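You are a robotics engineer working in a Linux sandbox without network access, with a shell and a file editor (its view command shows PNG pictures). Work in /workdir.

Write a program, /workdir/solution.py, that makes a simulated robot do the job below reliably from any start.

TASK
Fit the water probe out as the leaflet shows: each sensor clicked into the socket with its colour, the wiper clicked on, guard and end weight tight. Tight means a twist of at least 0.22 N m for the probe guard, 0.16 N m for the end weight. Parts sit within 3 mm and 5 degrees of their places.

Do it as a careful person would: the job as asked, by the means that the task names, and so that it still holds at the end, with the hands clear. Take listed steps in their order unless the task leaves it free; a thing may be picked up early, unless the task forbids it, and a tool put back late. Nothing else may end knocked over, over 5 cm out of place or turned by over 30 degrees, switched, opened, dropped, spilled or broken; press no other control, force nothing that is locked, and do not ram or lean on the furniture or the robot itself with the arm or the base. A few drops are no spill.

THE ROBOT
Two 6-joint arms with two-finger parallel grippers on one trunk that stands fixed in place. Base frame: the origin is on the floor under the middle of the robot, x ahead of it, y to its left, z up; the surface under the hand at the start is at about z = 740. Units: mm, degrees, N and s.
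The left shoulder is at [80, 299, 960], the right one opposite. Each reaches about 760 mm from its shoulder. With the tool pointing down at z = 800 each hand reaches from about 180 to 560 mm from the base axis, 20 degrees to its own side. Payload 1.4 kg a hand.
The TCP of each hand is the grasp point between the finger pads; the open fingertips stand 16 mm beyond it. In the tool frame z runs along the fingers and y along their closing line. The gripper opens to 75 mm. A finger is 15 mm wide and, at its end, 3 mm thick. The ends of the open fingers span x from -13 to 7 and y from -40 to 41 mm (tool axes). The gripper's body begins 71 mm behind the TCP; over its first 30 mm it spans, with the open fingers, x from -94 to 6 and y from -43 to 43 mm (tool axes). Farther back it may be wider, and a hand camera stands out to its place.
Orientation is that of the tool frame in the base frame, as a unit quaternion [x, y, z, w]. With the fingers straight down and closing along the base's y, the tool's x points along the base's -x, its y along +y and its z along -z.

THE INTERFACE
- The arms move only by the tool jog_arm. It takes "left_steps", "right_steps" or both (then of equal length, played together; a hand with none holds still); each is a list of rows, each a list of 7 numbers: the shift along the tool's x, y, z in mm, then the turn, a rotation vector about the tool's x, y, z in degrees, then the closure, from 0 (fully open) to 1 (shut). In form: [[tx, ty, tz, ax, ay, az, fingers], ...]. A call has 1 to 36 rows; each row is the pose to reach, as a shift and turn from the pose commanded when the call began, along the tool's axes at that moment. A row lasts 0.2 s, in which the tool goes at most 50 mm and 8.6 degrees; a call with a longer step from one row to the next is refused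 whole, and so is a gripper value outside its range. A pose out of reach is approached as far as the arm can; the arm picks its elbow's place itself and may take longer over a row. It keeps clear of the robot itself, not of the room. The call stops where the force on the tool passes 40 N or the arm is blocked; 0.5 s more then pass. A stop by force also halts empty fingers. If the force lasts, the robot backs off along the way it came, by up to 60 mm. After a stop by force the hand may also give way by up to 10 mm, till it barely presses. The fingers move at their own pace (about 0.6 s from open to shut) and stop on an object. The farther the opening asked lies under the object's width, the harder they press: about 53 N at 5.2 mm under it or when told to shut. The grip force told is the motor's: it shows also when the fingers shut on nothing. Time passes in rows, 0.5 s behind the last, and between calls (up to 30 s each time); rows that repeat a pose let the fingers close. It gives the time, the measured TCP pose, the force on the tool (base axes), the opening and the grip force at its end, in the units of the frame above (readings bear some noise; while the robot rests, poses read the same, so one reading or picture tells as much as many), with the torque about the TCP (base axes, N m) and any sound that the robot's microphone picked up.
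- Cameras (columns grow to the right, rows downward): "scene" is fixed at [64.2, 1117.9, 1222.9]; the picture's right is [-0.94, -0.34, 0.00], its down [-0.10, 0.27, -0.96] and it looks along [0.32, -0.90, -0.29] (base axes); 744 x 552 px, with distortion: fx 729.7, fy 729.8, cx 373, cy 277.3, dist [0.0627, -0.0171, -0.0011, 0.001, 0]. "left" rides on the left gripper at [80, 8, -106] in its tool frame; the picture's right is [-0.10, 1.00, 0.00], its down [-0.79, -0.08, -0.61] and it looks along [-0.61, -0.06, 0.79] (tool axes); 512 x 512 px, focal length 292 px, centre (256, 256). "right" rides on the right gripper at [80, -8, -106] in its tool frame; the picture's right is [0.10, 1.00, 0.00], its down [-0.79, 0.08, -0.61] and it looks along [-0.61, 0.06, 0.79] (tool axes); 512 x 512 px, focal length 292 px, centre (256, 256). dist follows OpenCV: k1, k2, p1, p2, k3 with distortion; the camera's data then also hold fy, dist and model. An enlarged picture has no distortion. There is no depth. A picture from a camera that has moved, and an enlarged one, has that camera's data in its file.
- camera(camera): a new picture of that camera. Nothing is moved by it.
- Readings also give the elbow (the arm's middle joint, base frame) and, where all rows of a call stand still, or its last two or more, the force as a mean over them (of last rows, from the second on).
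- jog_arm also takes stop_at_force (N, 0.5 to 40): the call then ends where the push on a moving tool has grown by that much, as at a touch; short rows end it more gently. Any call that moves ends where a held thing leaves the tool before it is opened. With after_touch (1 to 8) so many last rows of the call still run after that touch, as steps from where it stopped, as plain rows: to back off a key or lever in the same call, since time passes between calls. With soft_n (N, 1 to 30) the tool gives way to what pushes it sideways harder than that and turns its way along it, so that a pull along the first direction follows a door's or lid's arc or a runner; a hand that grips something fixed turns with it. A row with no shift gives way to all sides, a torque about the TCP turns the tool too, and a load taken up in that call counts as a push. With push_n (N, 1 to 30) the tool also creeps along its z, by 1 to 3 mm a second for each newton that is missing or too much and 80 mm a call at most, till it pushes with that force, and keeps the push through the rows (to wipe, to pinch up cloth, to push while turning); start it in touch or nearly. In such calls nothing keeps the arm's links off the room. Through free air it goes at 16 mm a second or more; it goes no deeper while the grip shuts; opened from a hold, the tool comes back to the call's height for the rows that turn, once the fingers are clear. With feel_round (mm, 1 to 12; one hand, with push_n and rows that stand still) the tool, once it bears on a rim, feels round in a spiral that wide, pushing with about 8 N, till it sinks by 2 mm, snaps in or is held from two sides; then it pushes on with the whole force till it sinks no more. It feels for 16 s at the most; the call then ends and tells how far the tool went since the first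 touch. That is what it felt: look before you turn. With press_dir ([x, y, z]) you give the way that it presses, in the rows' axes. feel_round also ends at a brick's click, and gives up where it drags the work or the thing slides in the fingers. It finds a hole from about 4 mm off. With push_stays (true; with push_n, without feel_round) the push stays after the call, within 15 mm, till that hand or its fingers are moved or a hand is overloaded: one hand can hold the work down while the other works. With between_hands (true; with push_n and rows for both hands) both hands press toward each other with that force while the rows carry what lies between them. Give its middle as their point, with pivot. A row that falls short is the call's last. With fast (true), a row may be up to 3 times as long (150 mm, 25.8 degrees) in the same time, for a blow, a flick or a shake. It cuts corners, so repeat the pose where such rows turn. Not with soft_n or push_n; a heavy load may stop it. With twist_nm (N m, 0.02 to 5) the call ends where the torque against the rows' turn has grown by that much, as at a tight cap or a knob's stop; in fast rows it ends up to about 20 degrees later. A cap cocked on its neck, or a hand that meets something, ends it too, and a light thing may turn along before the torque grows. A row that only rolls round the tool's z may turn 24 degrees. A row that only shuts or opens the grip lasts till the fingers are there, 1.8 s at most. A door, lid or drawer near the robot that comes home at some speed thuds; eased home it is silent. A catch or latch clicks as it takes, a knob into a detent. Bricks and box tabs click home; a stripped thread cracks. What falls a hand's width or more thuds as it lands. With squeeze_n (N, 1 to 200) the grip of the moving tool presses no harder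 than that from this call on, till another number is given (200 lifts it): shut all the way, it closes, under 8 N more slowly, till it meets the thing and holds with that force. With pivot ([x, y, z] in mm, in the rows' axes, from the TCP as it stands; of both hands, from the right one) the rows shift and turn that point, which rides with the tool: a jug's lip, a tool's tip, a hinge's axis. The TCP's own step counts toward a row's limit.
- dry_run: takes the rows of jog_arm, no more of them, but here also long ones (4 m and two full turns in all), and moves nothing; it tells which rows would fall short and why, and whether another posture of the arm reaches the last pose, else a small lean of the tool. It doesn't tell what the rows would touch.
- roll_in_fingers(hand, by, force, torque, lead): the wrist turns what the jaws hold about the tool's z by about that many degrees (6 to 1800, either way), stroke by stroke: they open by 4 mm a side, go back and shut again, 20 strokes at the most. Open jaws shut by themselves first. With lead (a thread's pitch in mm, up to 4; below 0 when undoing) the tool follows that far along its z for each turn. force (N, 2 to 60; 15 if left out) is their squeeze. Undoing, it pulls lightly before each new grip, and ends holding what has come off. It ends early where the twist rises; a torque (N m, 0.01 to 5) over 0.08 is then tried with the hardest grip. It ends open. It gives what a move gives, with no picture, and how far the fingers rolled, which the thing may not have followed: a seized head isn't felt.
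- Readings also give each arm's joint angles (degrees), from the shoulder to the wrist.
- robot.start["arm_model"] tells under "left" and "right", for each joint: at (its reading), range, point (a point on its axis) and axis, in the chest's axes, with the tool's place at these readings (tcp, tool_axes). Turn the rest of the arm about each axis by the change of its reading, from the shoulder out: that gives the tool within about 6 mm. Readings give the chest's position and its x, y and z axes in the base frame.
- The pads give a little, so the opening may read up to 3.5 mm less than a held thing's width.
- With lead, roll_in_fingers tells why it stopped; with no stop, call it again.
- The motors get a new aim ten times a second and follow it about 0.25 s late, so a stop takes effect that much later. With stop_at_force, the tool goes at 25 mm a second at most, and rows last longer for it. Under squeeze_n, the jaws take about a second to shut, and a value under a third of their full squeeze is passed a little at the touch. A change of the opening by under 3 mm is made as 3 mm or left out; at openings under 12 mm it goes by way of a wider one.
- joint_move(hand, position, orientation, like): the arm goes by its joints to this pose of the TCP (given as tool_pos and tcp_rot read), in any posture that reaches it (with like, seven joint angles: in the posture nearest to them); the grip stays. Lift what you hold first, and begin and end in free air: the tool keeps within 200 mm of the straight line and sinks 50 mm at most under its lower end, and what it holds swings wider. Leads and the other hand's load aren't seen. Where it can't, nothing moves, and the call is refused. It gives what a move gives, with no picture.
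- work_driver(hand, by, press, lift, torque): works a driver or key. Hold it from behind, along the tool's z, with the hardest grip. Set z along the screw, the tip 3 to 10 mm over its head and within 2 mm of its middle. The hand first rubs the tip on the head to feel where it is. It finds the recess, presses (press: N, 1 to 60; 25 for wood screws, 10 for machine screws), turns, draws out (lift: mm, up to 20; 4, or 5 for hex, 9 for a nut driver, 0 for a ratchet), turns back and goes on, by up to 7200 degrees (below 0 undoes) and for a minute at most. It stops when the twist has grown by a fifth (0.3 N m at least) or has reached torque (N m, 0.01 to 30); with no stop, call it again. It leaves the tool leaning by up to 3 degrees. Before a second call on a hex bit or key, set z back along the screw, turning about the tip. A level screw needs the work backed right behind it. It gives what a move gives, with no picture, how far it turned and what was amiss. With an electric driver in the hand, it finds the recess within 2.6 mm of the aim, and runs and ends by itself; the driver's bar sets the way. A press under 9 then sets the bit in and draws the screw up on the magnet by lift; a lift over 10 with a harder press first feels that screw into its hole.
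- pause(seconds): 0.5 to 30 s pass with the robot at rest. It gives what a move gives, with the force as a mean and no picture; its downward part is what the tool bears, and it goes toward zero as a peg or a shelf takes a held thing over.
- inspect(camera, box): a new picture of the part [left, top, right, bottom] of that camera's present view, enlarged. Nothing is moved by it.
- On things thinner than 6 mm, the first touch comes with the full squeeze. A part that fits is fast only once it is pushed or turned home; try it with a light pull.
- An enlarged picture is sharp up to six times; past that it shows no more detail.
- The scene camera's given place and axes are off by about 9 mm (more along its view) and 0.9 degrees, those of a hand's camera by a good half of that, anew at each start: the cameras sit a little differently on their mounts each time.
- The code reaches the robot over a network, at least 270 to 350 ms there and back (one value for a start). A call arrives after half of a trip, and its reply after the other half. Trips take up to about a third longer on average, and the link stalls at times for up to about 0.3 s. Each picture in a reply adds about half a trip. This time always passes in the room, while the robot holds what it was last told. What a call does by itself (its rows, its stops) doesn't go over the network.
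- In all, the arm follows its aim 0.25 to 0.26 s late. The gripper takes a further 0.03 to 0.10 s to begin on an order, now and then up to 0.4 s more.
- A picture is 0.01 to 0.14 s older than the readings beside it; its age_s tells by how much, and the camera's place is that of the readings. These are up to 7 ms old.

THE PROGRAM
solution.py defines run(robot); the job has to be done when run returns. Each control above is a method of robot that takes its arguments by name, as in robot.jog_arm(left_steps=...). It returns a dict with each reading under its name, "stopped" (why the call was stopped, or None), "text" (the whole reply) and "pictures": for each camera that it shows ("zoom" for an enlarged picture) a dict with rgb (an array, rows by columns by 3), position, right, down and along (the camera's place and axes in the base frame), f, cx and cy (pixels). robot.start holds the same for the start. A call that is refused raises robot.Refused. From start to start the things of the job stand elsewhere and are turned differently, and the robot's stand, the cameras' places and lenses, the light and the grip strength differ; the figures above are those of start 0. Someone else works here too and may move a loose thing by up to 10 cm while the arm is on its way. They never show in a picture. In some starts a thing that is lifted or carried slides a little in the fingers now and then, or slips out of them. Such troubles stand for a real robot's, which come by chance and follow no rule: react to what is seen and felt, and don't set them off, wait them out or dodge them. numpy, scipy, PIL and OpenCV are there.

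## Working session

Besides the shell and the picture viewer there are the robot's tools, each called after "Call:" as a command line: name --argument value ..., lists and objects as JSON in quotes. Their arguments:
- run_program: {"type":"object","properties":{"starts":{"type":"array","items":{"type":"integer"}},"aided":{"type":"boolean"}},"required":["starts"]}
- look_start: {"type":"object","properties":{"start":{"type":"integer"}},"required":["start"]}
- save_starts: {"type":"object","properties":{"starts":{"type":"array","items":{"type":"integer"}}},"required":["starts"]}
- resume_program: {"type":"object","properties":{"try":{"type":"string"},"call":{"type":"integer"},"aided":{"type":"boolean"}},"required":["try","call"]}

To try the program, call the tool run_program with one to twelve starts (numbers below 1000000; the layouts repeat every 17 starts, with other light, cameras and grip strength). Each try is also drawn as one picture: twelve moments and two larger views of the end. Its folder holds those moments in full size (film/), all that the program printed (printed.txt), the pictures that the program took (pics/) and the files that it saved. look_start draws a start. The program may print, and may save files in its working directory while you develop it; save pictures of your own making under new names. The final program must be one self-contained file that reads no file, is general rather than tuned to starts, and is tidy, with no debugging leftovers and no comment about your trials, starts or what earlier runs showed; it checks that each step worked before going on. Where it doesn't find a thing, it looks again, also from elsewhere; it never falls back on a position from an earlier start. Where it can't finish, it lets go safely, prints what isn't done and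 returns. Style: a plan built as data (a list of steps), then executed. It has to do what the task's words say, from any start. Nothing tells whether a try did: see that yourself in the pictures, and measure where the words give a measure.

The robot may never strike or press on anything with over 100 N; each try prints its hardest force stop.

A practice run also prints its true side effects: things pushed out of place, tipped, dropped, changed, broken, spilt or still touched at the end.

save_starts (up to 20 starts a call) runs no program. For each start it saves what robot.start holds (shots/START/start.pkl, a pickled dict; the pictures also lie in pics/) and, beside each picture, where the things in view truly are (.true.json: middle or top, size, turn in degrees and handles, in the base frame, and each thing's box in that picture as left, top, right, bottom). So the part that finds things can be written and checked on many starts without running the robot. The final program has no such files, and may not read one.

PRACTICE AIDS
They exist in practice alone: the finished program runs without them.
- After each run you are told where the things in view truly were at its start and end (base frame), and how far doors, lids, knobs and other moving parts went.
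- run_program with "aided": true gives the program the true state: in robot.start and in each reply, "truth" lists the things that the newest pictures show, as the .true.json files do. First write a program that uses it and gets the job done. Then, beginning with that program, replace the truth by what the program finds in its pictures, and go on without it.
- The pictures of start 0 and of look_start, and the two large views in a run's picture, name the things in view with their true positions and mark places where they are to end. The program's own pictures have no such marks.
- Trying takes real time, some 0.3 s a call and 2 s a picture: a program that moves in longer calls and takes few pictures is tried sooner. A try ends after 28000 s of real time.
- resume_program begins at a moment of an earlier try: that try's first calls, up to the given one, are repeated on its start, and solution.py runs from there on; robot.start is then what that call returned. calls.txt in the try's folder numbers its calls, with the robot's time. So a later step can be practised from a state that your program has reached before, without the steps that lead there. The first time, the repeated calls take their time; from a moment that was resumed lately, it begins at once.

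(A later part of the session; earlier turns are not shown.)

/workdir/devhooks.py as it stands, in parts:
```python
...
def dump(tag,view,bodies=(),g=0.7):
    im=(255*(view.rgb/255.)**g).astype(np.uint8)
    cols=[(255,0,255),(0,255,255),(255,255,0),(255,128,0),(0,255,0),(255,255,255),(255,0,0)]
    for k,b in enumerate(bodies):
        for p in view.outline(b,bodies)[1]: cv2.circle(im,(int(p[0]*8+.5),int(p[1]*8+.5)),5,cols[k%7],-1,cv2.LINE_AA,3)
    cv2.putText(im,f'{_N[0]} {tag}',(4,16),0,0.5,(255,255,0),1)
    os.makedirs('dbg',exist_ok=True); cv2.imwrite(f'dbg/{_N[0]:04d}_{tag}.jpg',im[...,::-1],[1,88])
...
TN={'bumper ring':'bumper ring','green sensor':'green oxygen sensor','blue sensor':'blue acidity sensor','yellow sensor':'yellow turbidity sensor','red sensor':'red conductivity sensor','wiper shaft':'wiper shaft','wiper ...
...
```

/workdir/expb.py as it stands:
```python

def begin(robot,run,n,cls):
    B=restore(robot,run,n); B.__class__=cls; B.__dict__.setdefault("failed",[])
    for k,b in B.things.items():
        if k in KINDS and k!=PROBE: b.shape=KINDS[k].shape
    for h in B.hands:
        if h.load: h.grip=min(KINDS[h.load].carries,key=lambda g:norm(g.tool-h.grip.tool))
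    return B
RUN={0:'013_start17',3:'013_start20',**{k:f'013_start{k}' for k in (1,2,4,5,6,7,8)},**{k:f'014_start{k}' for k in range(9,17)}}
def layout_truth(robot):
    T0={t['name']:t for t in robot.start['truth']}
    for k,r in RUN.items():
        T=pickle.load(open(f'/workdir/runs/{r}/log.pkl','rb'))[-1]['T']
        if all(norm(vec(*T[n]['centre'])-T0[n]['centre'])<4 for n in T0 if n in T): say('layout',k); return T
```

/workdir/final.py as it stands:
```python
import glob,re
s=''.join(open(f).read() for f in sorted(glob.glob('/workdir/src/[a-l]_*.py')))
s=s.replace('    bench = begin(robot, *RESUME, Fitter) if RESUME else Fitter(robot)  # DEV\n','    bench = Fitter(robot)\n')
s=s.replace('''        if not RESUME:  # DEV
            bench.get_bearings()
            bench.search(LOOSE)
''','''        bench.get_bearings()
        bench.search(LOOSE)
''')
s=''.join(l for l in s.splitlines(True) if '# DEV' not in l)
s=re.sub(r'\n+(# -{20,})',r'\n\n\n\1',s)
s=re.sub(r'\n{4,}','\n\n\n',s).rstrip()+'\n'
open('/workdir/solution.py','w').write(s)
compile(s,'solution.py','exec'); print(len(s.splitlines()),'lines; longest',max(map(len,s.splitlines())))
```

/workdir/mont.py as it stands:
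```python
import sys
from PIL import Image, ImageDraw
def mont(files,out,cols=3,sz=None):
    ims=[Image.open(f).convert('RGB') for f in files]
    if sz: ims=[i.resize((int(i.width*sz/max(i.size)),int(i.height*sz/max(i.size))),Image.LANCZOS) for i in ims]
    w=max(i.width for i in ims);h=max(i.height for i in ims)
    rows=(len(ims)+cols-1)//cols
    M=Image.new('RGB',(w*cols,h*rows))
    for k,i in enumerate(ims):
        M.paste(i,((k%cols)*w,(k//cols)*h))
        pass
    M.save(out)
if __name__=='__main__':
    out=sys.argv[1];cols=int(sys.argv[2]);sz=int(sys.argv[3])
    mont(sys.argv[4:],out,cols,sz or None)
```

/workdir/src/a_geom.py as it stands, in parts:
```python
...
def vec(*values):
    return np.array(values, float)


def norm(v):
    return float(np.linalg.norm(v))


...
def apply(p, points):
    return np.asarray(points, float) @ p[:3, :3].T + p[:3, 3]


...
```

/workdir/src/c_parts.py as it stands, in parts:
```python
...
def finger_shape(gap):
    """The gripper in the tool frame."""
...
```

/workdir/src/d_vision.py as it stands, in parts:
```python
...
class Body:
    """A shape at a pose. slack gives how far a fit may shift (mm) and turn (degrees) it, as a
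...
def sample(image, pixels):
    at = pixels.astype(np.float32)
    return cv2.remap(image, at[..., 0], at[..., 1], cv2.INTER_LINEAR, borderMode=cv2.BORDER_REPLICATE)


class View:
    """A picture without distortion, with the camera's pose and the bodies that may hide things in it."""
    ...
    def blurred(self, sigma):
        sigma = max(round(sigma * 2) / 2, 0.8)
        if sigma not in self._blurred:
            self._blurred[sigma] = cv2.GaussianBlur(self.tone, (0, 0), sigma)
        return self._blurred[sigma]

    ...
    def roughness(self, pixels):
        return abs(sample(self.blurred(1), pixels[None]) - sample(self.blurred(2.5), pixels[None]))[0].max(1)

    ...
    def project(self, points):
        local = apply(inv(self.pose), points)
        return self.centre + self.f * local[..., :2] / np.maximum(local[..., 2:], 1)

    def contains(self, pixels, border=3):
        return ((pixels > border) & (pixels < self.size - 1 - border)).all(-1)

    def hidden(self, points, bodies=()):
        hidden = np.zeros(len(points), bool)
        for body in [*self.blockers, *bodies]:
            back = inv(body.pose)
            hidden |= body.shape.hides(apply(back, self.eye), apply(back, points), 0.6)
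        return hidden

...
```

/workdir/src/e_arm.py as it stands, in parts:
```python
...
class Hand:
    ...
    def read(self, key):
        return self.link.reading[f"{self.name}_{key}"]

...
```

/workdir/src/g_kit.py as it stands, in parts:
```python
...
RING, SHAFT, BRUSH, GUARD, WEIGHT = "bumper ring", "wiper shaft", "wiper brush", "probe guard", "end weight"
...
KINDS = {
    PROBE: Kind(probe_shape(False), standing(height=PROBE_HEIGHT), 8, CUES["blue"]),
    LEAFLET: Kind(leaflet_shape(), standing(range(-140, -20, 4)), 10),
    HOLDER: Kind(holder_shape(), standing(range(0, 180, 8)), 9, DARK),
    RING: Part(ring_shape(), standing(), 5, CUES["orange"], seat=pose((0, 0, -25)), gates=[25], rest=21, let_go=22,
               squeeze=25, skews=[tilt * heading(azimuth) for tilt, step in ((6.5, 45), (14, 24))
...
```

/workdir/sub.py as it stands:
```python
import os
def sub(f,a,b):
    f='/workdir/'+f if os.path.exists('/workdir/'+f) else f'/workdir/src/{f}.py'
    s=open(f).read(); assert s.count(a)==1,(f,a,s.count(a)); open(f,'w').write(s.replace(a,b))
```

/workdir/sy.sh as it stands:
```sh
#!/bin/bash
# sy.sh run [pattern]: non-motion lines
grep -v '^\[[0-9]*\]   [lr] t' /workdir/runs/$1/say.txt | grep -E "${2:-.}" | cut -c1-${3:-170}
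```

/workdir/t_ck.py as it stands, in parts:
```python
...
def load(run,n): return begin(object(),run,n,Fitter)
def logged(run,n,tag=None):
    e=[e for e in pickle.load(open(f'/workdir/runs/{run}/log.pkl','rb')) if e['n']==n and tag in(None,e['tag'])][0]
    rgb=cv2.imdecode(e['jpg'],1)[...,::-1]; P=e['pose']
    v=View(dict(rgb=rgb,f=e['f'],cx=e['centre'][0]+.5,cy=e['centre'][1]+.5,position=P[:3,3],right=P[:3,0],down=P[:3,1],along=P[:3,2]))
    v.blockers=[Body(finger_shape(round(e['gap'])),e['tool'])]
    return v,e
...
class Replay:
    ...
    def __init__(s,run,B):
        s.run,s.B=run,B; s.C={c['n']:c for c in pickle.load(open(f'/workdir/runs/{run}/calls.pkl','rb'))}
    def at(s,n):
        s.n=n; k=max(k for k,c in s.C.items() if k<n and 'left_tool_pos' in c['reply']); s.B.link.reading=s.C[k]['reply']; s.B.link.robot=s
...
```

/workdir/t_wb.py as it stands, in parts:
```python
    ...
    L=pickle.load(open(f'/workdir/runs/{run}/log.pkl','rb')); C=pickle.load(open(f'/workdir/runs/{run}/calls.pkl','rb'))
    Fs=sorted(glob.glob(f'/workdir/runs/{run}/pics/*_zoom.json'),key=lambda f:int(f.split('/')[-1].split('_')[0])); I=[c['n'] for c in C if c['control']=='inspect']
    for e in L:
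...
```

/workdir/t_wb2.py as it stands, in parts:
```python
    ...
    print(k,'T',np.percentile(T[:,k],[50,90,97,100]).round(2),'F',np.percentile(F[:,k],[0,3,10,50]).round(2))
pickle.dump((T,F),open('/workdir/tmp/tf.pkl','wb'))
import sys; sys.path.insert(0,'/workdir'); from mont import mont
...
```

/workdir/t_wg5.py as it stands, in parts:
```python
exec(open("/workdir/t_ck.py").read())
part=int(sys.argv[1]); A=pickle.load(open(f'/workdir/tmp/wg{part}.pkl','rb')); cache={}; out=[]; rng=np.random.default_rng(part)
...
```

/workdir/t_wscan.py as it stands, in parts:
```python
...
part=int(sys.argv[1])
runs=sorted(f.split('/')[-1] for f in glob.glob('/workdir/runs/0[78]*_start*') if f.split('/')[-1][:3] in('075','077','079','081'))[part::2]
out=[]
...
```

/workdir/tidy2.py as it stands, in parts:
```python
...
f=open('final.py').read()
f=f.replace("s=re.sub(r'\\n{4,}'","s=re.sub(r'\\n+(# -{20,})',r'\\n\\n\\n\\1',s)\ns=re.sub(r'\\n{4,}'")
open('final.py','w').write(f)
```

Call:
run_program --starts '[208,106,140,157,217,219,220,221,222,223,224,225]' --aided true

```text
start 208: the program ran to its end; ended at 971 s after 587 calls; force stops 0; side effects: none; picture: runs/082_start208/film.png
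truly, at the start (base frame, mm): bumper ring middle [523.0, -282.0, 745.0], turned 63.0 degrees; green oxygen sensor middle [500.0, 262.0, 783.0], turned -103.0 degrees; blue acidity sensor middle [492.0, 227.0, 783.0], turned -103.0 degrees; yellow turbidity sensor middle [484.0, 192.0, 783.0], turned -103.0 degrees; red conductivity sensor middle [476.0, 157.0, 783.0], turned -103.0 degrees; wiper shaft middle [468.0, 122.0, 795.0], turned -103.0 degrees; wiper brush middle [457.0, 76.0, 780.0], turned -103.0 degrees; probe guard middle [540.0, -150.0, 769.0], turned 82.0 degrees; end weight middle [657.0, -3.0, 750.0], turned 26.0 degrees; silicone bung middle [520.0, 615.0, 753.0], turned -90.0 degrees; sensor holder middle [479.0, 170.0, 765.0], turned -103.0 degrees; funnel lid middle [585.0, 555.0, 753.0], turned -90.0 degrees
truly, at the end (base frame, mm): bumper ring middle [560.0, 59.0, 830.0], turned 99.0 degrees; green oxygen sensor middle [572.0, 48.0, 877.0], turned -126.0 degrees; blue acidity sensor middle [548.0, 71.0, 877.0], turned -139.0 degrees; yellow turbidity sensor middle [572.0, 71.0, 877.0], turned -161.0 degrees; red conductivity sensor middle [548.0, 48.0, 877.0], turned -100.0 degrees; wiper shaft middle [560.0, 60.0, 889.0], turned -75.0 degrees; wiper brush middle [560.0, 53.0, 931.0], turned -90.0 degrees; probe guard middle [560.0, 60.0, 902.0], turned -149.0 degrees; end weight middle [560.0, 60.0, 971.0], turned 26.0 degrees
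The probe guard is tight at 0.56 N m.
The end weight is tight at 0.69 N m.
The probe is fitted out.

start 106: the program ran to its end; ended at 953 s after 580 calls; force stops 0; side effects: none; picture: runs/082_start106/film.png
truly, at the start (base frame, mm): bumper ring middle [523.0, -282.0, 745.0], turned 63.0 degrees; green oxygen sensor middle [500.0, 262.0, 783.0], turned -103.0 degrees; blue acidity sensor middle [492.0, 227.0, 783.0], turned -103.0 degrees; yellow turbidity sensor middle [484.0, 192.0, 783.0], turned -103.0 degrees; red conductivity sensor middle [476.0, 157.0, 783.0], turned -103.0 degrees; wiper shaft middle [468.0, 122.0, 795.0], turned -103.0 degrees; wiper brush middle [457.0, 76.0, 780.0], turned -103.0 degrees; probe guard middle [540.0, -150.0, 769.0], turned 82.0 degrees; end weight middle [657.0, -3.0, 750.0], turned 26.0 degrees; silicone bung middle [520.0, 615.0, 753.0], turned -90.0 degrees; funnel lid middle [585.0, 555.0, 753.0], turned -90.0 degrees
truly, at the end (base frame, mm): bumper ring middle [560.0, 60.0, 830.0], turned 100.0 degrees; green oxygen sensor middle [572.0, 48.0, 877.0], turned -128.0 degrees; blue acidity sensor middle [548.0, 71.0, 877.0], turned -139.0 degrees; yellow turbidity sensor middle [572.0, 71.0, 877.0], turned -162.0 degrees; red conductivity sensor middle [548.0, 48.0, 877.0], turned -100.0 degrees; wiper shaft middle [560.0, 60.0, 889.0], turned -76.0 degrees; wiper brush middle [560.0, 53.0, 931.0], turned -91.0 degrees; probe guard middle [560.0, 60.0, 902.0], turned -137.0 degrees; end weight middle [560.0, 60.0, 971.0], turned 25.0 degrees
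The probe guard is tight at 0.57 N m.
The end weight is tight at 0.66 N m.
The probe is fitted out.

start 140: the program ran to its end; ended at 1072 s after 612 calls; force stops 0; side effects: none; picture: runs/082_start140/film.png
truly, at the start (base frame, mm): bumper ring middle [523.0, -282.0, 745.0], turned 63.0 degrees; green oxygen sensor middle [500.0, 262.0, 783.0], turned -103.0 degrees; blue acidity sensor middle [492.0, 227.0, 783.0], turned -103.0 degrees; yellow turbidity sensor middle [484.0, 192.0, 783.0], turned -103.0 degrees; red conductivity sensor middle [476.0, 157.0, 783.0], turned -103.0 degrees; wiper shaft middle [468.0, 122.0, 795.0], turned -103.0 degrees; wiper brush middle [457.0, 76.0, 780.0], turned -103.0 degrees; probe guard middle [540.0, -150.0, 769.0], turned 82.0 degrees; end weight middle [657.0, -3.0, 750.0], turned 26.0 degrees; silicone bung middle [520.0, 615.0, 753.0], turned -90.0 degrees; sensor holder middle [479.0, 170.0, 765.0], turned -103.0 degrees; funnel lid middle [585.0, 555.0, 753.0], turned -90.0 degrees
truly, at the end (base frame, mm): bumper ring middle [560.0, 60.0, 830.0], turned 101.0 degrees; green oxygen sensor middle [572.0, 48.0, 877.0], turned -126.0 degrees; blue acidity sensor middle [548.0, 71.0, 877.0], turned -138.0 degrees; yellow turbidity sensor middle [572.0, 71.0, 877.0], turned -162.0 degrees; red conductivity sensor middle [548.0, 48.0, 877.0], turned -98.0 degrees; wiper shaft middle [560.0, 60.0, 889.0], turned -74.0 degrees; wiper brush middle [560.0, 53.0, 931.0], turned -91.0 degrees; probe guard middle [560.0, 60.0, 902.0], turned -138.0 degrees; end weight middle [560.0, 60.0, 971.0], turned 25.0 degrees
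The probe guard is tight at 0.99 N m.
The end weight is tight at 0.42 N m.
The probe is fitted out.

start 157: the program ran to its end; ended at 988 s after 604 calls; force stops 0; side effects: none; picture: runs/082_start157/film.png
truly, at the start (base frame, mm): bumper ring middle [523.0, -282.0, 745.0], turned 63.0 degrees; green oxygen sensor middle [500.0, 262.0, 783.0], turned -103.0 degrees; blue acidity sensor middle [492.0, 227.0, 783.0], turned -103.0 degrees; yellow turbidity sensor middle [484.0, 192.0, 783.0], turned -103.0 degrees; red conductivity sensor middle [476.0, 157.0, 783.0], turned -103.0 degrees; wiper shaft middle [468.0, 122.0, 795.0], turned -103.0 degrees; wiper brush middle [457.0, 76.0, 780.0], turned -103.0 degrees; probe guard middle [540.0, -150.0, 769.0], turned 82.0 degrees; end weight middle [657.0, -3.0, 750.0], turned 26.0 degrees; silicone bung middle [520.0, 615.0, 753.0], turned -90.0 degrees; funnel lid middle [585.0, 555.0, 753.0], turned -90.0 degrees; sensor holder middle [479.0, 171.0, 765.0], turned -103.0 degrees
truly, at the end (base frame, mm): bumper ring middle [560.0, 61.0, 830.0], turned 102.0 degrees; green oxygen sensor middle [572.0, 48.0, 877.0], turned -124.0 degrees; blue acidity sensor middle [548.0, 72.0, 877.0], turned -139.0 degrees; yellow turbidity sensor middle [572.0, 72.0, 877.0], turned -162.0 degrees; red conductivity sensor middle [548.0, 48.0, 877.0], turned -99.0 degrees; wiper shaft middle [560.0, 60.0, 889.0], turned -75.0 degrees; wiper brush middle [560.0, 53.0, 931.0], turned -89.0 degrees; probe guard middle [560.0, 60.0, 902.0], turned -152.0 degrees; end weight middle [560.0, 60.0, 971.0], turned 25.0 degrees
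The probe guard is tight at 0.86 N m.
The end weight is tight at 0.68 N m.
The probe is fitted out.

start 217: the program ran to its end; ended at 931 s after 555 calls; force stops 0; side effects: none; picture: runs/082_start217/film.png
truly, at the start (base frame, mm): bumper ring middle [342.0, 104.0, 745.0], turned -58.0 degrees; green oxygen sensor middle [490.0, 345.0, 783.0], turned -86.0 degrees; blue acidity sensor middle [492.0, 309.0, 783.0], turned -86.0 degrees; yellow turbidity sensor middle [495.0, 273.0, 783.0], turned -86.0 degrees; red conductivity sensor middle [497.0, 237.0, 783.0], turned -86.0 degrees; wiper shaft middle [500.0, 201.0, 795.0], turned -86.0 degrees; wiper brush middle [503.0, 155.0, 780.0], turned -86.0 degrees; probe guard middle [601.0, -195.0, 769.0], turned 76.0 degrees; end weight middle [623.0, -9.0, 750.0], turned -38.0 degrees; sensor holder middle [496.0, 251.0, 765.0], turned -86.0 degrees
truly, at the end (base frame, mm): bumper ring middle [511.0, 60.0, 830.0], turned -71.0 degrees; green oxygen sensor middle [522.0, 48.0, 877.0], turned -122.0 degrees; blue acidity sensor middle [498.0, 71.0, 877.0], turned -128.0 degrees; yellow turbidity sensor middle [522.0, 71.0, 877.0], turned -154.0 degrees; red conductivity sensor middle [498.0, 48.0, 877.0], turned -95.0 degrees; wiper shaft middle [510.0, 60.0, 889.0], turned -75.0 degrees; wiper brush middle [510.0, 53.0, 931.0], turned -91.0 degrees; probe guard middle [510.0, 60.0, 902.0], turned -168.0 degrees; end weight middle [510.0, 60.0, 971.0], turned -24.0 degrees
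The probe guard is tight at 0.49 N m.
The end weight is tight at 0.63 N m.
The probe is fitted out.

start 219: the program ran to its end; ended at 1114 s after 657 calls; force stops 0; side effects: none; picture: runs/082_start219/film.png
truly, at the start (base frame, mm): bumper ring middle [580.0, -181.0, 745.0], turned -71.0 degrees; green oxygen sensor middle [436.0, 372.0, 783.0], turned -59.0 degrees; blue acidity sensor middle [455.0, 341.0, 783.0], turned -59.0 degrees; yellow turbidity sensor middle [474.0, 310.0, 783.0], turned -59.0 degrees; red conductivity sensor middle [493.0, 279.0, 783.0], turned -59.0 degrees; wiper shaft middle [511.0, 249.0, 795.0], turned -59.0 degrees; wiper brush middle [536.0, 209.0, 780.0], turned -59.0 degrees; probe guard middle [611.0, -53.0, 769.0], turned 21.0 degrees; end weight middle [371.0, -285.0, 750.0], turned -47.0 degrees; silicone bung middle [520.0, 615.0, 753.0], turned -90.0 degrees; sensor holder middle [485.0, 291.0, 765.0], turned -59.0 degrees; funnel lid middle [585.0, 555.0, 753.0], turned -90.0 degrees
truly, at the end (base frame, mm): bumper ring middle [560.0, 59.0, 830.0], turned -47.0 degrees; green oxygen sensor middle [572.0, 48.0, 877.0], turned -95.0 degrees; blue acidity sensor middle [548.0, 71.0, 877.0], turned -110.0 degrees; yellow turbidity sensor middle [572.0, 71.0, 877.0], turned -134.0 degrees; red conductivity sensor middle [548.0, 48.0, 877.0], turned -73.0 degrees; wiper shaft middle [560.0, 60.0, 889.0], turned -49.0 degrees; wiper brush middle [560.0, 53.0, 931.0], turned -91.0 degrees; probe guard middle [560.0, 60.0, 902.0], turned -105.0 degrees; end weight middle [560.0, 60.0, 971.0], turned -13.0 degrees
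The probe guard is tight at 0.57 N m.
The end weight is tight at 0.80 N m.
The probe is fitted out.

start 220: the program ran to its end; ended at 1151 s after 663 calls; force stops 1, the hardest at 46 N; side effects: none; picture: runs/082_start220/film.png
truly, at the start (base frame, mm): bumper ring middle [603.0, -249.0, 745.0], turned 18.0 degrees; green oxygen sensor middle [437.0, 287.0, 783.0], turned -82.0 degrees; blue acidity sensor middle [442.0, 251.0, 783.0], turned -82.0 degrees; yellow turbidity sensor middle [447.0, 215.0, 783.0], turned -82.0 degrees; red conductivity sensor middle [451.0, 180.0, 783.0], turned -82.0 degrees; wiper shaft middle [456.0, 144.0, 795.0], turned -82.0 degrees; wiper brush middle [462.0, 98.0, 780.0], turned -82.0 degrees; probe guard middle [424.0, -241.0, 769.0], turned 57.0 degrees; end weight middle [527.0, -431.0, 750.0], turned -124.0 degrees; silicone bung middle [520.0, 515.0, 753.0], turned -90.0 degrees; sensor holder middle [450.0, 194.0, 765.0], turned -82.0 degrees; funnel lid middle [585.0, 455.0, 753.0], turned -90.0 degrees; filter funnel middle [590.0, 575.0, 779.0], turned -90.0 degrees; suction flask middle [555.0, 697.0, 795.0], turned -90.0 degrees
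truly, at the end (base frame, mm): bumper ring middle [561.0, -40.0, 830.0], turned 38.0 degrees; green oxygen sensor middle [572.0, -52.0, 877.0], turned -116.0 degrees; blue acidity sensor middle [548.0, -29.0, 877.0], turned -119.0 degrees; yellow turbidity sensor middle [572.0, -29.0, 877.0], turned -144.0 degrees; red conductivity sensor middle [548.0, -52.0, 877.0], turned -87.0 degrees; wiper shaft middle [560.0, -40.0, 889.0], turned -134.0 degrees; wiper brush middle [560.0, -47.0, 931.0], turned -92.0 degrees; probe guard middle [560.0, -40.0, 902.0], turned -155.0 degrees; end weight middle [560.0, -40.0, 971.0], turned -84.0 degrees
Trying again: the blue sensor has not clicked in.
The probe guard is tight at 0.47 N m.
The end weight is tight at 0.70 N m.
The probe is fitted out.

start 221: the program ran to its end; ended at 1124 s after 607 calls; force stops 0; side effects: none; picture: runs/082_start221/film.png
truly, at the start (base frame, mm): bumper ring middle [564.0, 150.0, 745.0], turned 98.0 degrees; green oxygen sensor middle [425.0, 318.0, 783.0], turned -117.0 degrees; blue acidity sensor middle [409.0, 286.0, 783.0], turned -117.0 degrees; yellow turbidity sensor middle [392.0, 254.0, 783.0], turned -117.0 degrees; red conductivity sensor middle [376.0, 222.0, 783.0], turned -117.0 degrees; wiper shaft middle [360.0, 190.0, 795.0], turned -117.0 degrees; wiper brush middle [338.0, 148.0, 780.0], turned -117.0 degrees; probe guard middle [497.0, -343.0, 769.0], turned -101.0 degrees; end weight middle [432.0, -19.0, 750.0], turned 49.0 degrees; sensor holder middle [382.0, 234.0, 765.0], turned -117.0 degrees; funnel lid middle [535.0, 505.0, 753.0], turned -90.0 degrees; silicone bung middle [470.0, 565.0, 753.0], turned -90.0 degrees
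truly, at the end (base frame, mm): bumper ring middle [510.0, 10.0, 830.0], turned 70.0 degrees; green oxygen sensor middle [522.0, -2.0, 877.0], turned -147.0 degrees; blue acidity sensor middle [498.0, 21.0, 877.0], turned -126.0 degrees; yellow turbidity sensor middle [522.0, 21.0, 877.0], turned -152.0 degrees; red conductivity sensor middle [498.0, -2.0, 877.0], turned -107.0 degrees; wiper shaft middle [510.0, 10.0, 889.0], turned -170.0 degrees; wiper brush middle [510.0, 3.0, 931.0], turned -88.0 degrees; probe guard middle [510.0, 10.0, 902.0], turned -148.0 degrees; end weight middle [510.0, 10.0, 971.0], turned 49.0 degrees; sensor holder middle [382.0, 234.0, 765.0], turned -117.0 degrees; silicone bung middle [470.0, 565.0, 753.0], turned -90.0 degrees
The probe guard is tight at 0.46 N m.
Trying again: the end weight is not where it was.
Trying again: the end weight is not where it was.
The end weight is tight at 0.79 N m.
The probe is fitted out.

start 222: the program ran to its end; ended at 1113 s after 667 calls; force stops 0; side effects: none; picture: runs/082_start222/film.png
truly, at the start (base frame, mm): bumper ring middle [406.0, -75.0, 745.0], turned -94.0 degrees; green oxygen sensor middle [581.0, 258.0, 783.0], turned -111.0 degrees; blue acidity sensor middle [568.0, 225.0, 783.0], turned -111.0 degrees; yellow turbidity sensor middle [555.0, 191.0, 783.0], turned -111.0 degrees; red conductivity sensor middle [542.0, 158.0, 783.0], turned -111.0 degrees; wiper shaft middle [529.0, 124.0, 795.0], turned -111.0 degrees; wiper brush middle [512.0, 81.0, 780.0], turned -111.0 degrees; probe guard middle [328.0, -255.0, 769.0], turned 126.0 degrees; end weight middle [666.0, -392.0, 750.0], turned -179.0 degrees; silicone bung middle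 [470.0, 465.0, 753.0], turned -90.0 degrees; filter funnel middle [540.0, 525.0, 779.0], turned -90.0 degrees; funnel lid middle [535.0, 405.0, 753.0], turned -90.0 degrees; suction flask middle [505.0, 647.0, 795.0], turned -90.0 degrees
truly, at the end (base frame, mm): bumper ring middle [510.0, -90.0, 830.0], turned -109.0 degrees; green oxygen sensor middle [522.0, -102.0, 877.0], turned -146.0 degrees; blue acidity sensor middle [498.0, -79.0, 877.0], turned -148.0 degrees; yellow turbidity sensor middle [522.0, -79.0, 877.0], turned -172.0 degrees; red conductivity sensor middle [498.0, -102.0, 877.0], turned -122.0 degrees; wiper shaft middle [510.0, -90.0, 889.0], turned -162.0 degrees; wiper brush middle [510.0, -97.0, 931.0], turned -90.0 degrees; probe guard middle [510.0, -90.0, 902.0], turned -180.0 degrees; end weight middle [510.0, -90.0, 971.0], turned -144.0 degrees; silicone bung middle [470.0, 465.0, 753.0], turned -90.0 degrees
The probe guard is tight at 0.60 N m.
The end weight is tight at 0.54 N m.
The probe is fitted out.

start 223: the program ran to its end; ended at 975 s after 562 calls; force stops 0; side effects: none; picture: runs/082_start223/film.png
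truly, at the start (base frame, mm): bumper ring middle [405.0, -367.0, 745.0], turned 98.0 degrees; green oxygen sensor middle [593.0, 307.0, 783.0], turned -117.0 degrees; blue acidity sensor middle [577.0, 274.0, 783.0], turned -117.0 degrees; yellow turbidity sensor middle [561.0, 242.0, 783.0], turned -117.0 degrees; red conductivity sensor middle [545.0, 210.0, 783.0], turned -117.0 degrees; wiper shaft middle [529.0, 178.0, 795.0], turned -117.0 degrees; wiper brush middle [508.0, 136.0, 780.0], turned -117.0 degrees; probe guard middle [535.0, -234.0, 769.0], turned -64.0 degrees; end weight middle [439.0, -75.0, 750.0], turned -114.0 degrees; silicone bung middle [520.0, 565.0, 753.0], turned -90.0 degrees; funnel lid middle [585.0, 505.0, 753.0], turned -90.0 degrees; filter funnel middle [590.0, 625.0, 779.0], turned -90.0 degrees
truly, at the end (base frame, mm): bumper ring middle [560.0, 10.0, 830.0], turned 135.0 degrees; green oxygen sensor middle [572.0, -2.0, 877.0], turned -146.0 degrees; blue acidity sensor middle [548.0, 21.0, 877.0], turned -153.0 degrees; yellow turbidity sensor middle [572.0, 21.0, 877.0], turned 178.0 degrees; red conductivity sensor middle [548.0, -2.0, 877.0], turned -122.0 degrees; wiper shaft middle [560.0, 10.0, 889.0], turned -133.0 degrees; wiper brush middle [560.0, 3.0, 931.0], turned -90.0 degrees; probe guard middle [560.0, 10.0, 902.0], turned -171.0 degrees; end weight middle [560.0, 10.0, 971.0], turned -98.0 degrees
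The probe guard is tight at 0.51 N m.
The end weight is tight at 0.47 N m.
The probe is fitted out.

start 224: the program ran to its end; ended at 1054 s after 611 calls; force stops 0; side effects: none; picture: runs/082_start224/film.png
truly, at the start (base frame, mm): bumper ring middle [357.0, -27.0, 745.0], turned -64.0 degrees; green oxygen sensor middle [531.0, 250.0, 783.0], turned -112.0 degrees; blue acidity sensor middle [517.0, 217.0, 783.0], turned -112.0 degrees; yellow turbidity sensor middle [504.0, 184.0, 783.0], turned -112.0 degrees; red conductivity sensor middle [490.0, 150.0, 783.0], turned -112.0 degrees; wiper shaft middle [477.0, 117.0, 795.0], turned -112.0 degrees; wiper brush middle [460.0, 74.0, 780.0], turned -112.0 degrees; probe guard middle [627.0, -101.0, 769.0], turned 145.0 degrees; end weight middle [450.0, -197.0, 750.0], turned -59.0 degrees; silicone bung middle [470.0, 515.0, 753.0], turned -90.0 degrees; filter funnel middle [540.0, 575.0, 779.0], turned -90.0 degrees; funnel lid middle [535.0, 455.0, 753.0], turned -90.0 degrees; suction flask middle [505.0, 697.0, 795.0], turned -90.0 degrees; sensor holder middle [496.0, 163.0, 765.0], turned -112.0 degrees
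truly, at the end (base frame, mm): bumper ring middle [510.0, -41.0, 830.0], turned -74.0 degrees; green oxygen sensor middle [522.0, -52.0, 877.0], turned -147.0 degrees; blue acidity sensor middle [498.0, -29.0, 877.0], turned -148.0 degrees; yellow turbidity sensor middle [522.0, -29.0, 877.0], turned -168.0 degrees; red conductivity sensor middle [498.0, -52.0, 877.0], turned -111.0 degrees; wiper shaft middle [510.0, -40.0, 889.0], turned -160.0 degrees; wiper brush middle [510.0, -47.0, 931.0], turned -90.0 degrees; probe guard middle [510.0, -40.0, 902.0], turned 163.0 degrees; end weight middle [510.0, -40.0, 971.0], turned -48.0 degrees; silicone bung middle [470.0, 515.0, 753.0], turned -90.0 degrees
The probe guard is tight at 0.48 N m.
The end weight is tight at 0.56 N m.
The probe is fitted out.

start 225: the program ran to its end; ended at 1110 s after 663 calls; force stops 0; side effects: none; picture: runs/082_start225/film.png
truly, at the start (base frame, mm): bumper ring middle [523.0, -282.0, 745.0], turned 63.0 degrees; green oxygen sensor middle [500.0, 262.0, 783.0], turned -103.0 degrees; blue acidity sensor middle [492.0, 227.0, 783.0], turned -103.0 degrees; yellow turbidity sensor middle [484.0, 192.0, 783.0], turned -103.0 degrees; red conductivity sensor middle [476.0, 157.0, 783.0], turned -103.0 degrees; wiper shaft middle [468.0, 122.0, 795.0], turned -103.0 degrees; wiper brush middle [457.0, 76.0, 780.0], turned -103.0 degrees; probe guard middle [540.0, -150.0, 769.0], turned 82.0 degrees; end weight middle [657.0, -3.0, 750.0], turned 26.0 degrees; silicone bung middle [520.0, 615.0, 753.0], turned -90.0 degrees; funnel lid middle [585.0, 555.0, 753.0], turned -90.0 degrees; sensor holder middle [479.0, 170.0, 765.0], turned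 -103.0 degrees
truly, at the end (base frame, mm): bumper ring middle [560.0, 60.0, 830.0], turned 98.0 degrees; green oxygen sensor middle [572.0, 48.0, 877.0], turned -125.0 degrees; blue acidity sensor middle [548.0, 71.0, 877.0], turned -139.0 degrees; yellow turbidity sensor middle [572.0, 71.0, 877.0], turned -163.0 degrees; red conductivity sensor middle [548.0, 48.0, 877.0], turned -98.0 degrees; wiper shaft middle [560.0, 60.0, 889.0], turned -75.0 degrees; wiper brush middle [560.0, 53.0, 931.0], turned -91.0 degrees; probe guard middle [560.0, 60.0, 902.0], turned -137.0 degrees; end weight middle [560.0, 60.0, 971.0], turned 21.0 degrees
The probe guard is tight at 0.63 N m.
The end weight is tight at 0.79 N m.
The probe is fitted out.
```

```bash
cd /workdir && ./sy.sh 082_start221 "weight|TROUBLE" 190 | head -50; ls runs/082_start221/dbg | tail -60 | tr '\n' ' '
```

```text
[41] confirm end weight 0.93 [435. -19. 750.] -1 ('T', 432, -19, 740, 49, 0)
[453] CHECKPOINT 453 end weight
[453] STEP end weight 84 759.5
[453] choice end weight right 0 32 False
[455] look end weight 0.59 [438.82 -21.68 740.83] [ 4.18 -3.58  0.83] [-0.29  0.25  0.  ] ('T', 432, -19, 740, 49, 0)
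[457] look end weight 0.55 [437.54 -20.72 739.97] [-1.28  0.96 -0.86] [ 0.25 -0.08 -0.02] ('T', 432, -19, 740, 49, 0)
[457] TROUBLE the end weight is not where it was ('T', 432, -19, 740, 49, 0)
[457] CHECKPOINT 457 end weight
[457] STEP end weight 86 766.2
[463] confirm end weight 0.93 [435. -21. 750.] -1 ('T', 432, -19, 740, 49, 0)
[464] confirm end weight 0.22 [766. 136. 742.] -9 ('T', 432, -19, 740, 49, 0)
[465] confirm end weight 0.46 [741. 121. 755.] 5 ('T', 432, -19, 740, 49, 0)
[466] confirm end weight 0.26 [474.  65. 757.] 6 ('T', 432, -19, 740, 49, 0)
[467] confirm end weight 0.68 [436. -22. 754.] 4 ('T', 432, -19, 740, 49, 0)
[468] confirm end weight 0.67 [436. -22. 754.] 4 ('T', 432, -19, 740, 49, 0)
[469] confirm end weight 0.5 [498.  58. 739.] -12 ('T', 432, -19, 740, 49, 0)
[470] confirm end weight 0.4 [527.  63. 753.] 3 ('T', 432, -19, 740, 49, 0)
[471] confirm end weight 0.54 [808.  25. 770.] 2 ('T', 432, -19, 740, 49, 0)
[472] confirm end weight 0.46 [777.  29. 775.] 8 ('T', 432, -19, 740, 49, 0)
[473] confirm end weight 0.45 [782. 136. 758.] -10 ('T', 432, -19, 740, 49, 0)
[474] confirm end weight 0.48 [823.  16. 769.] 1 ('T', 432, -19, 740, 49, 0)
[475] choice end weight right 0 32 False
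[478] look end weight 0.57 [438.79 -22.1  740.24] [ 4.1  -1.87  0.24] [-0.26  0.23  0.01] ('T', 432, -19, 740, 49, 0)
[480] look end weight 0.54 [437.42 -20.52 739.93] [-1.37  1.59 -0.31] [ 0.27 -0.01 -0.03] ('T', 432, -19, 740, 49, 0)
[480] TROUBLE the end weight is not where it was ('T', 432, -19, 740, 49, 0)
[480] CHECKPOINT 480 end weight
[480] STEP end weight 130 838.5
[486] confirm end weight 0.91 [436. -20. 749.] -1 ('T', 432, -19, 740, 49, 0)
[487] confirm end weight 0.21 [757. 138. 748.] -3 ('T', 432, -19, 740, 49, 0)
[488] confirm end weight 0.45 [740. 123. 758.] 7 ('T', 432, -19, 740, 49, 0)
[489] confirm end weight 0.4 [763. 177. 748.] -2 ('T', 432, -19, 740, 49, 0)
[490] confirm end weight 0.66 [435. -19. 757.] 7 ('T', 432, -19, 740, 49, 0)
[491] confirm end weight 0.66 [436. -20. 756.] 6 ('T', 432, -19, 740, 49, 0)
[492] confirm end weight 0.31 [503.  33. 753.] 3 ('T', 432, -19, 740, 49, 0)
[493] confirm end weight 0.22 [757.  34. 744.] -7 ('T', 432, -19, 740, 49, 0)
[494] confirm end weight 0.57 [805.  27. 772.] 4 ('T', 432, -19, 740, 49, 0)
[495] confirm end weight 0.48 [770.  32. 772.] 5 ('T', 432, -19, 740, 49, 0)
[496] confirm end weight 0.45 [784. 138. 774.] 6 ('T', 432, -19, 740, 49, 0)
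[497] confirm end weight 0.46 [431. -15. 773.] 5 ('T', 432, -19, 740, 49, 0)
[498] choice end weight left 0 31 False
[500] look end weight 0.89 [436.62 -24.21 740.79] [ 1.27 -4.94  0.79] [0.4 0.2 0. ] ('T', 432, -19, 740, 49, 0)
[502] look end weight 0.91 [436.81 -24.57 740.48] [ 0.19 -0.36 -0.31] [-0.55  0.08  0.07] ('T', 432, -19, 740, 49, 0)
[509] load end weight 0.9 [ 0.07 -0.1  -0.18] [-0.05 -0.03  0.05] 206
[511] probe end weight 0.8 [ 0.03 -0.77  1.62] [-0.23 -0.14  0.  ]
[511] load end weight 0.95 [-0.17 -0.01  0.29] [-0.04 -0.02  0.01] 205
[513] probe end weight 0.79 [-0.28 -1.76  1.96] [-0.44 -0.49 -0.  ]
[513] load end weight 0.9 [ 0.22 -0.03 -0.26] [0.   0.07 0.01] 206
[515] probe end weight 0.75 [ 0.25 -1.08  3.78] [-0.07 -0.26 -0.  ]
[515] load end weight 0.91 [-0.04  0.01  0.04] [ 0.03 -0.03 -0.02] 205
[517] probe end weight 0.71 [-0.21 -0.97  2.53] [-0.1  -0.24  0.  ]
0467_confirm_weight.jpg 0468_confirm_weight.jpg 0469_confirm_weight.jpg 0470_confirm_weight.jpg 0471_confirm_weight.jpg 0472_confirm_weight.jpg 0473_confirm_weight.jpg 0474_confirm_weight.jpg 0475_confirm_leaflet.jpg 0478_look_weight.jpg 0480_look_weight.jpg 0485_confirm_holder.jpg 0486_confirm_weight.jpg 0487_confirm_weight.jpg 0488_confirm_weight.jpg 0489_confirm_weight.jpg 0490_confirm_weight.jpg 0491_confirm_weight.jpg 0492_confirm_weight.jpg 0493_confirm_weight.jpg 0494_confirm_weight.jpg 0495_confirm_weight.jpg 0496_confirm_weight.jpg 0497_confirm_weight.jpg 0498_confirm_leaflet.jpg 0500_look_weight.jpg 0502_look_weight.jpg 0509_load_weight.jpg 0511_load_weight.jpg 0511_probe_weight.jpg 0513_load_weight.jpg 0513_probe_weight.jpg 0515_load_weight.jpg 0515_probe_weight.jpg 0517_load_weight.jpg 0517_probe_weight.jpg 0521_load_weight.jpg 0521_probe_weight.jpg 0528_gauge_weight.jpg 0528_probe_None.jpg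 0536_gauge_weight.jpg 0536_probe_None.jpg 0543_gauge_weight.jpg 0543_probe_None.jpg 0550_gauge_weight.jpg 0550_probe_None.jpg 0558_gauge_weight.jpg 0558_probe_None.jpg 0565_gauge_weight.jpg 0565_probe_None.jpg 0572_gauge_weight.jpg 0572_probe_None.jpg 0579_gauge_weight.jpg 0579_probe_None.jpg 0587_gauge_weight.jpg 0587_probe_None.jpg 0594_gauge_weight.jpg 0594_probe_None.jpg 0604_gauge_weight.jpg 0604_probe_None.jpg 
```

```bash
cd /workdir && for r in runs/082_start*; do echo $r; ./sy.sh $(basename $r) "(confirm|look).*end weight" 120 | awk '{printf "%s:%s:%s ", $1,$2,$6}'; echo; done
```

```text
runs/082_start106
[40]:confirm:[1071. [41]:confirm:[526. [42]:confirm:[769. [43]:confirm:[757. [48]:confirm:[577. [49]:confirm:[ [50]:confirm:[563. [51]:confirm:[532. [56]:confirm:[654. [471]:look:[649.32 [473]:look:[649.7 
runs/082_start140
[40]:confirm:[ [41]:confirm:[ [42]:confirm:[764. [43]:confirm:[761. [48]:confirm:[557. [49]:confirm:[ [50]:confirm:[570. [55]:confirm:[651. [502]:look:[648.3 [504]:look:[648.64 
runs/082_start157
[40]:confirm:[525. [41]:confirm:[841. [42]:confirm:[1035. [43]:confirm:[756. [49]:confirm:[574. [50]:confirm:[773. [51]:confirm:[ [52]:confirm:[563. [57]:confirm:[658. [489]:look:[649.73 [491]:look:[651.04 
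runs/082_start208
[40]:confirm:[ [41]:confirm:[529. [42]:confirm:[753. [43]:confirm:[824. [48]:confirm:[558. [49]:confirm:[523. [50]:confirm:[570. [51]:confirm:[532. [56]:confirm:[650. [473]:look:[649.43 [475]:look:[650.31 
runs/082_start217
[40]:confirm:[ [41]:confirm:[777. [42]:confirm:[798. [43]:confirm:[787. [49]:confirm:[521. [50]:confirm:[ [51]:confirm:[ [52]:confirm:[347. [57]:confirm:[628. [450]:look:[628.58 [452]:look:[628.01 
runs/082_start219
[39]:confirm:[546. [40]:confirm:[ [549]:look:[ [551]:look:[ 
runs/082_start220
[39]:confirm:[ [40]:confirm:[ [41]:confirm:[800. [42]:confirm:[817. [49]:confirm:[562. [50]:confirm:[ [51]:confirm:[ [52]:confirm:[ [59]:confirm:[ [60]:confirm:[ [61]:confirm:[829. [62]:confirm:[ [67]:confirm:[ [551]:look:[ [553]:look:[ 
runs/082_start221
[41]:confirm:[435. [455]:look:[438.82 [457]:look:[437.54 [463]:confirm:[435. [464]:confirm:[766. [465]:confirm:[741. [466]:confirm:[474. [467]:confirm:[436. [468]:confirm:[436. [469]:confirm:[498. [470]:confirm:[527. [471]:confirm:[808. [472]:confirm:[777. [473]:confirm:[782. [474]:confirm:[823. [478]:look:[438.79 [480]:look:[437.42 [486]:confirm:[436. [487]:confirm:[757. [488]:confirm:[740. [489]:confirm:[763. [490]:confirm:[435. [491]:confirm:[436. [492]:confirm:[503. [493]:confirm:[757. [494]:confirm:[805. [495]:confirm:[770. [496]:confirm:[784. [497]:confirm:[431. [500]:look:[436.62 [502]:look:[436.81 
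runs/082_start222
[40]:confirm:[ [41]:confirm:[524. [42]:confirm:[751. [43]:confirm:[469. [49]:confirm:[514. [50]:confirm:[ [51]:confirm:[ [52]:confirm:[ [58]:confirm:[482. [59]:confirm:[ [60]:confirm:[ [61]:confirm:[ [65]:confirm:[ [565]:look:[ [567]:look:[ 
runs/082_start223
[40]:confirm:[776. [41]:confirm:[437. [448]:look:[436.02 [450]:look:[436.74 
runs/082_start224
[41]:confirm:[ [509]:look:[ [511]:look:[ 
runs/082_start225
[40]:confirm:[ [41]:confirm:[1025. [42]:confirm:[762. [43]:confirm:[802. [49]:confirm:[557. [50]:confirm:[528. [51]:confirm:[754. [52]:confirm:[754. [58]:confirm:[648. [59]:confirm:[ [60]:confirm:[528. [61]:confirm:[ [65]:confirm:[ [66]:confirm:[647. [67]:confirm:[ [68]:confirm:[ [72]:confirm:[562. [73]:confirm:[577. [74]:confirm:[654. [75]:confirm:[600. [80]:confirm:[ [81]:confirm:[ [82]:confirm:[524. [83]:confirm:[568. [87]:confirm:[554. [88]:confirm:[553. [89]:confirm:[752. [93]:confirm:[577. [94]:confirm:[565. [95]:confirm:[564. [100]:confirm:[ [104]:confirm:[ [105]:confirm:[ [106]:confirm:[ [107]:confirm:[ [111]:confirm:[558. [112]:confirm:[655. [113]:confirm:[571. [114]:confirm:[528. [119]:confirm:[653. [120]:confirm:[505. [121]:confirm:[ [122]:confirm:[ [551]:look:[648.85 [553]:look:[648.04 
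```

```bash
cd /workdir && ./sy.sh 082_start225 "confirm end weight" 70 | grep -E "\[6[45]" ; D=runs/082_start221/dbg; E=runs/082_start225/dbg; python3 mont.py tmp/m.png 4 300 $D/0455_look_weight.jpg $D/0457_look_weight.jpg $D/0480_look_weight.jpg $D/0500_look_weight.jpg $E/0058_confirm_weight.jpg $E/0066_confirm_weight.jpg $E/0074_confirm_weight.jpg $E/0112_confirm_weight.jpg
```

```text
[58] confirm end weight 0.6 [648.  -8. 750.] 0 ('T', 657, -3, 740, 26,
[65] confirm end weight 0.37 [ 497. -293.  759.] 8 ('T', 657, -3, 740,
[66] confirm end weight 0.66 [647. -12. 747.] -4 ('T', 657, -3, 740, 2
[74] confirm end weight 0.6 [654.  -5. 745.] -5 ('T', 657, -3, 740, 26
[112] confirm end weight 0.68 [655.  -3. 747.] -3 ('T', 657, -3, 740, 
[119] confirm end weight 0.28 [653. -22. 745.] -6 ('T', 657, -3, 740, 
```

View /workdir/tmp/m.png

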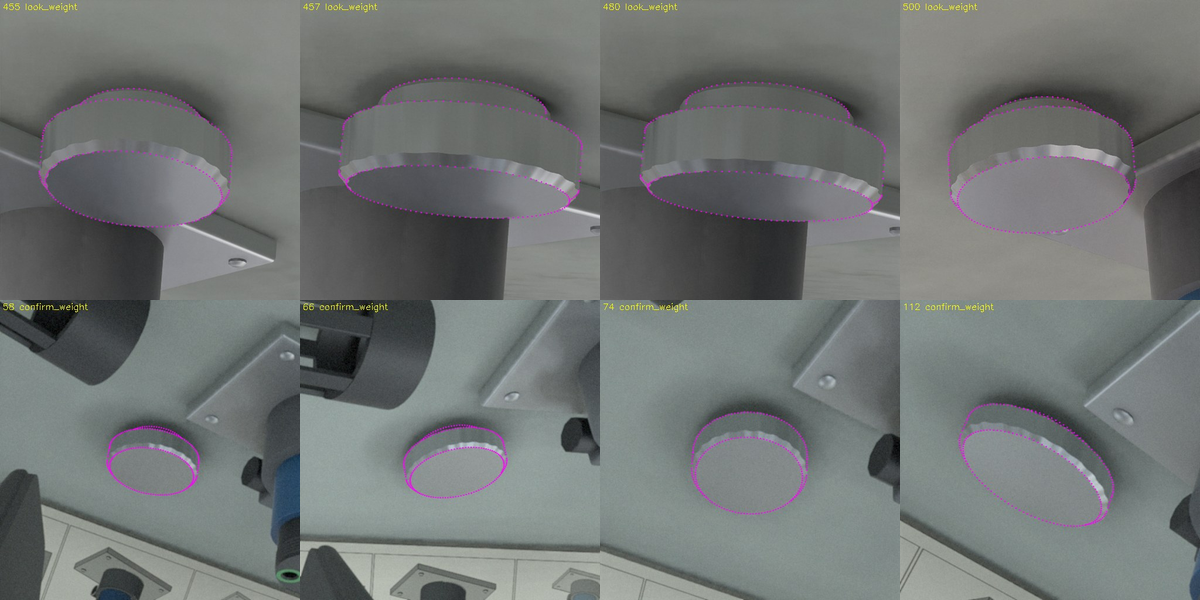

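```bash
cd /workdir && cat > t_wb3.py <<'E'
exec(open("/workdir/t_ck.py").read())
def mk(png,s):
    P=s['pose']; v=View(dict(rgb=np.array(Image.open(png).convert('RGB')),f=s['f'],cx=s['centre'][0]+.5,cy=s['centre'][1]+.5,position=P[:3,3],right=P[:3,0],down=P[:3,1],along=P[:3,2])); v.blockers=[Body(finger_shape(round(s['gap'])),s['tool'])]; return v
def stats(v,at):
    b=Body(KINDS[WEIGHT].shape,at); loc=np.reshape(b.shape.plain,(-1,3)); p=apply(at,loc); k=~v.hidden(p,[b])&v.contains(v.project(p)); p=p[k]; loc=loc[k]
    if len(p)<8: return None
    px=v.project(p); tone=sample(v.blurred(2.5),px[None])[0].mean(1); r=v.roughness(px)
    x,y=loc[:,0]/14,loc[:,1]/14; M=np.c_[x*0+1,x,y]; res=tone-M@np.linalg.lstsq(M,tone,rcond=None)[0]
    M2=np.c_[M,x*x,x*y,y*y]; res2=tone-M2@np.linalg.lstsq(M2,tone,rcond=None)[0]
    return np.ptp(np.percentile(tone,(8,92))),np.percentile(r,92),res.std(),res2.std(),res.std()/tone.std()
T=[];F=[];K=[]
for run in sorted(f.split('/')[-1] for f in glob.glob('/workdir/runs/0[78]*_start*') if f.split('/')[-1][:3] in('072','074','075','077','079','081','082')):
    try: L=pickle.load(open(f'/workdir/runs/{run}/log.pkl','rb')); C=pickle.load(open(f'/workdir/runs/{run}/calls.pkl','rb'))
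    except Exception: continue
    Fs=sorted(glob.glob(f'/workdir/runs/{run}/pics/*_zoom.json'),key=lambda f:int(f.split('/')[-1].split('_')[0])); I=[c['n'] for c in C if c['control']=='inspect']
    if len(Fs)!=len(I): continue
    for e in L:
        if e['tag'] in('look','confirm') and e['name']==WEIGHT and abs(e['poses'][0][2,2])>0.7 and e['score']>0.3:
            t=(e['T'] or {}).get(TN[WEIGHT]); at=e['poses'][0]; lid=(e['T'] or {}).get('funnel lid')
            isT=t is not None and norm(at[:2,3]-vec(*t['centre'][:2]))<22 and e['score']>0.5; isL=lid is not None and norm(at[:2,3]-vec(*lid['centre'][:2]))<35
            if isT or isL:
                s=stats(mk(Fs[I.index(e['n'])][:-5]+'.png',e),at)
                if s: (F if isL else K if e['tag']=='look' else T).append((*s,run,e['n'],e['score']))
pickle.dump((T,F,K),open('/workdir/tmp/tf.pkl','wb'))
for nm,X in (('confirm',T),('look',K),('lid',F)):
    print(nm,len(X)); print(np.percentile([x[:5] for x in X],[0,5,50,95,100],axis=0).round(2))
for x in T+K:
    if x[0]>12: print(np.round(x[:5],2),x[5:])
E
python3 t_wb3.py
```

```text
confirm 164
[[ 0.64  0.19  0.1   0.09  0.08]
 [ 0.9   0.26  0.15  0.12  0.12]
 [ 2.42  0.49  0.3   0.22  0.35]
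 [ 7.53  0.95  0.53  0.39  0.82]
 [46.74  3.93 15.5  11.04  0.97]]
look 152
[[ 0.98  0.21  0.27  0.16  0.06]
 [ 1.85  0.28  0.35  0.22  0.1 ]
 [ 7.86  0.52  0.85  0.43  0.38]
 [22.89  0.89  2.98  1.5   0.92]
 [34.57  2.31  6.09  5.24  1.  ]]
lid 29
[[24.27  1.23  5.32  3.37  0.46]
 [24.86  1.43  6.18  3.87  0.6 ]
 [28.32  1.99  7.35  5.14  0.74]
 [34.06  2.71  9.94  6.95  0.94]
 [34.87  2.84 11.92  7.1   0.97]]
[46.74  3.93 14.07  9.21  0.75] ('075_start128', 68, 0.84)
[17.03  1.43 14.56 10.12  0.84] ('081_start208', 177, 0.89)
[13.55  0.78  0.97  0.33  0.2 ] ('072_start108', 568, 0.87)
[13.67  0.64  0.62  0.33  0.13] ('072_start110', 524, 0.91)
[12.63  0.68  0.87  0.25  0.19] ('072_start110', 526, 0.92)
[12.48  0.32  2.26  0.69  0.47] ('072_start113', 548, 0.8)
[12.88  0.52  0.48  0.43  0.1 ] ('072_start114', 469, 0.93)
[12.23  0.52  0.79  0.66  0.19] ('072_start114', 471, 0.85)
[13.16  0.42  0.35  0.23  0.07] ('074_start118', 486, 0.88)
[15.61  0.48  0.33  0.23  0.06] ('074_start118', 488, 0.92)
[34.57  0.44  2.4   0.85  0.2 ] ('074_start119', 474, 0.94)
[27.89  0.44  3.77  1.07  0.35] ('074_start119', 476, 0.87)
[12.98  0.74  0.59  0.25  0.13] ('075_start125', 645, 0.89)
[13.7   0.48  0.51  0.32  0.1 ] ('075_start127', 538, 0.9)
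[14.58  0.55  1.23  0.52  0.23] ('075_start127', 540, 0.9)
[15.4   1.19  4.78  4.02  0.89] ('075_start134', 567, 0.88)
[20.77  1.04  2.42  1.45  0.32] ('075_start136', 491, 0.9)
[22.26  1.09  2.65  1.34  0.32] ('075_start136', 493, 0.85)
[12.32  0.53  0.8   0.42  0.19] ('075_start137', 558, 0.89)
[12.53  0.86  1.05  0.58  0.24] ('077_start154', 559, 0.85)
[18.23  0.61  6.09  5.24  0.9 ] ('077_start168', 569, 0.87)
[29.71  0.71  1.02  0.49  0.1 ] ('077_start170', 470, 0.91)
[30.98  0.72  1.45  0.83  0.13] ('077_start170', 472, 0.88)
[12.09  0.79  0.46  0.29  0.11] ('079_start199', 504, 0.9)
[12.18  0.76  5.05  2.1   0.99] ('079_start202', 619, 0.89)
[12.65  0.61  0.34  0.25  0.07] ('079_start203', 476, 0.83)
[14.49  0.62  0.37  0.21  0.07] ('079_start203', 478, 0.88)
[16.54  0.67  3.38  0.6   0.56] ('079_start214', 794, 0.89)
[26.12  0.45  2.04  0.79  0.21] ('082_start221', 455, 0.59)
[23.66  0.55  3.92  1.28  0.42] ('082_start221', 457, 0.55)
[28.11  0.49  2.14  0.85  0.21] ('082_start221', 478, 0.57)
[24.75  0.52  3.44  1.17  0.37] ('082_start221', 480, 0.54)
```

```bash
cd /workdir && python3 - <<'E'
from sub import sub
sub('d_vision','''        """Whether the body's plain face, if it has one and that is up, is of one shade in the picture."""''','''        """Whether the body's plain face, if it has one and that is up, is of one shade or smooth in the picture."""''')
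sub('d_vision','''        return np.ptp(np.percentile(sample(self.blurred(2.5), pixels[None])[0].mean(1), (8, 92))) < 14
''','''        shades = sample(self.blurred(2.5), pixels[None])[0].mean(1)
        return np.ptp(np.percentile(shades, (8, 92))) < 18 or np.percentile(self.roughness(pixels), 92) < 1.15
''')
E
python3 final.py && python3 lint.py && cp solution.py final_v4.py && wc solution.py
```

```text
2153 lines; longest 120
unused def run
  2153  13190 107140 solution.py
```

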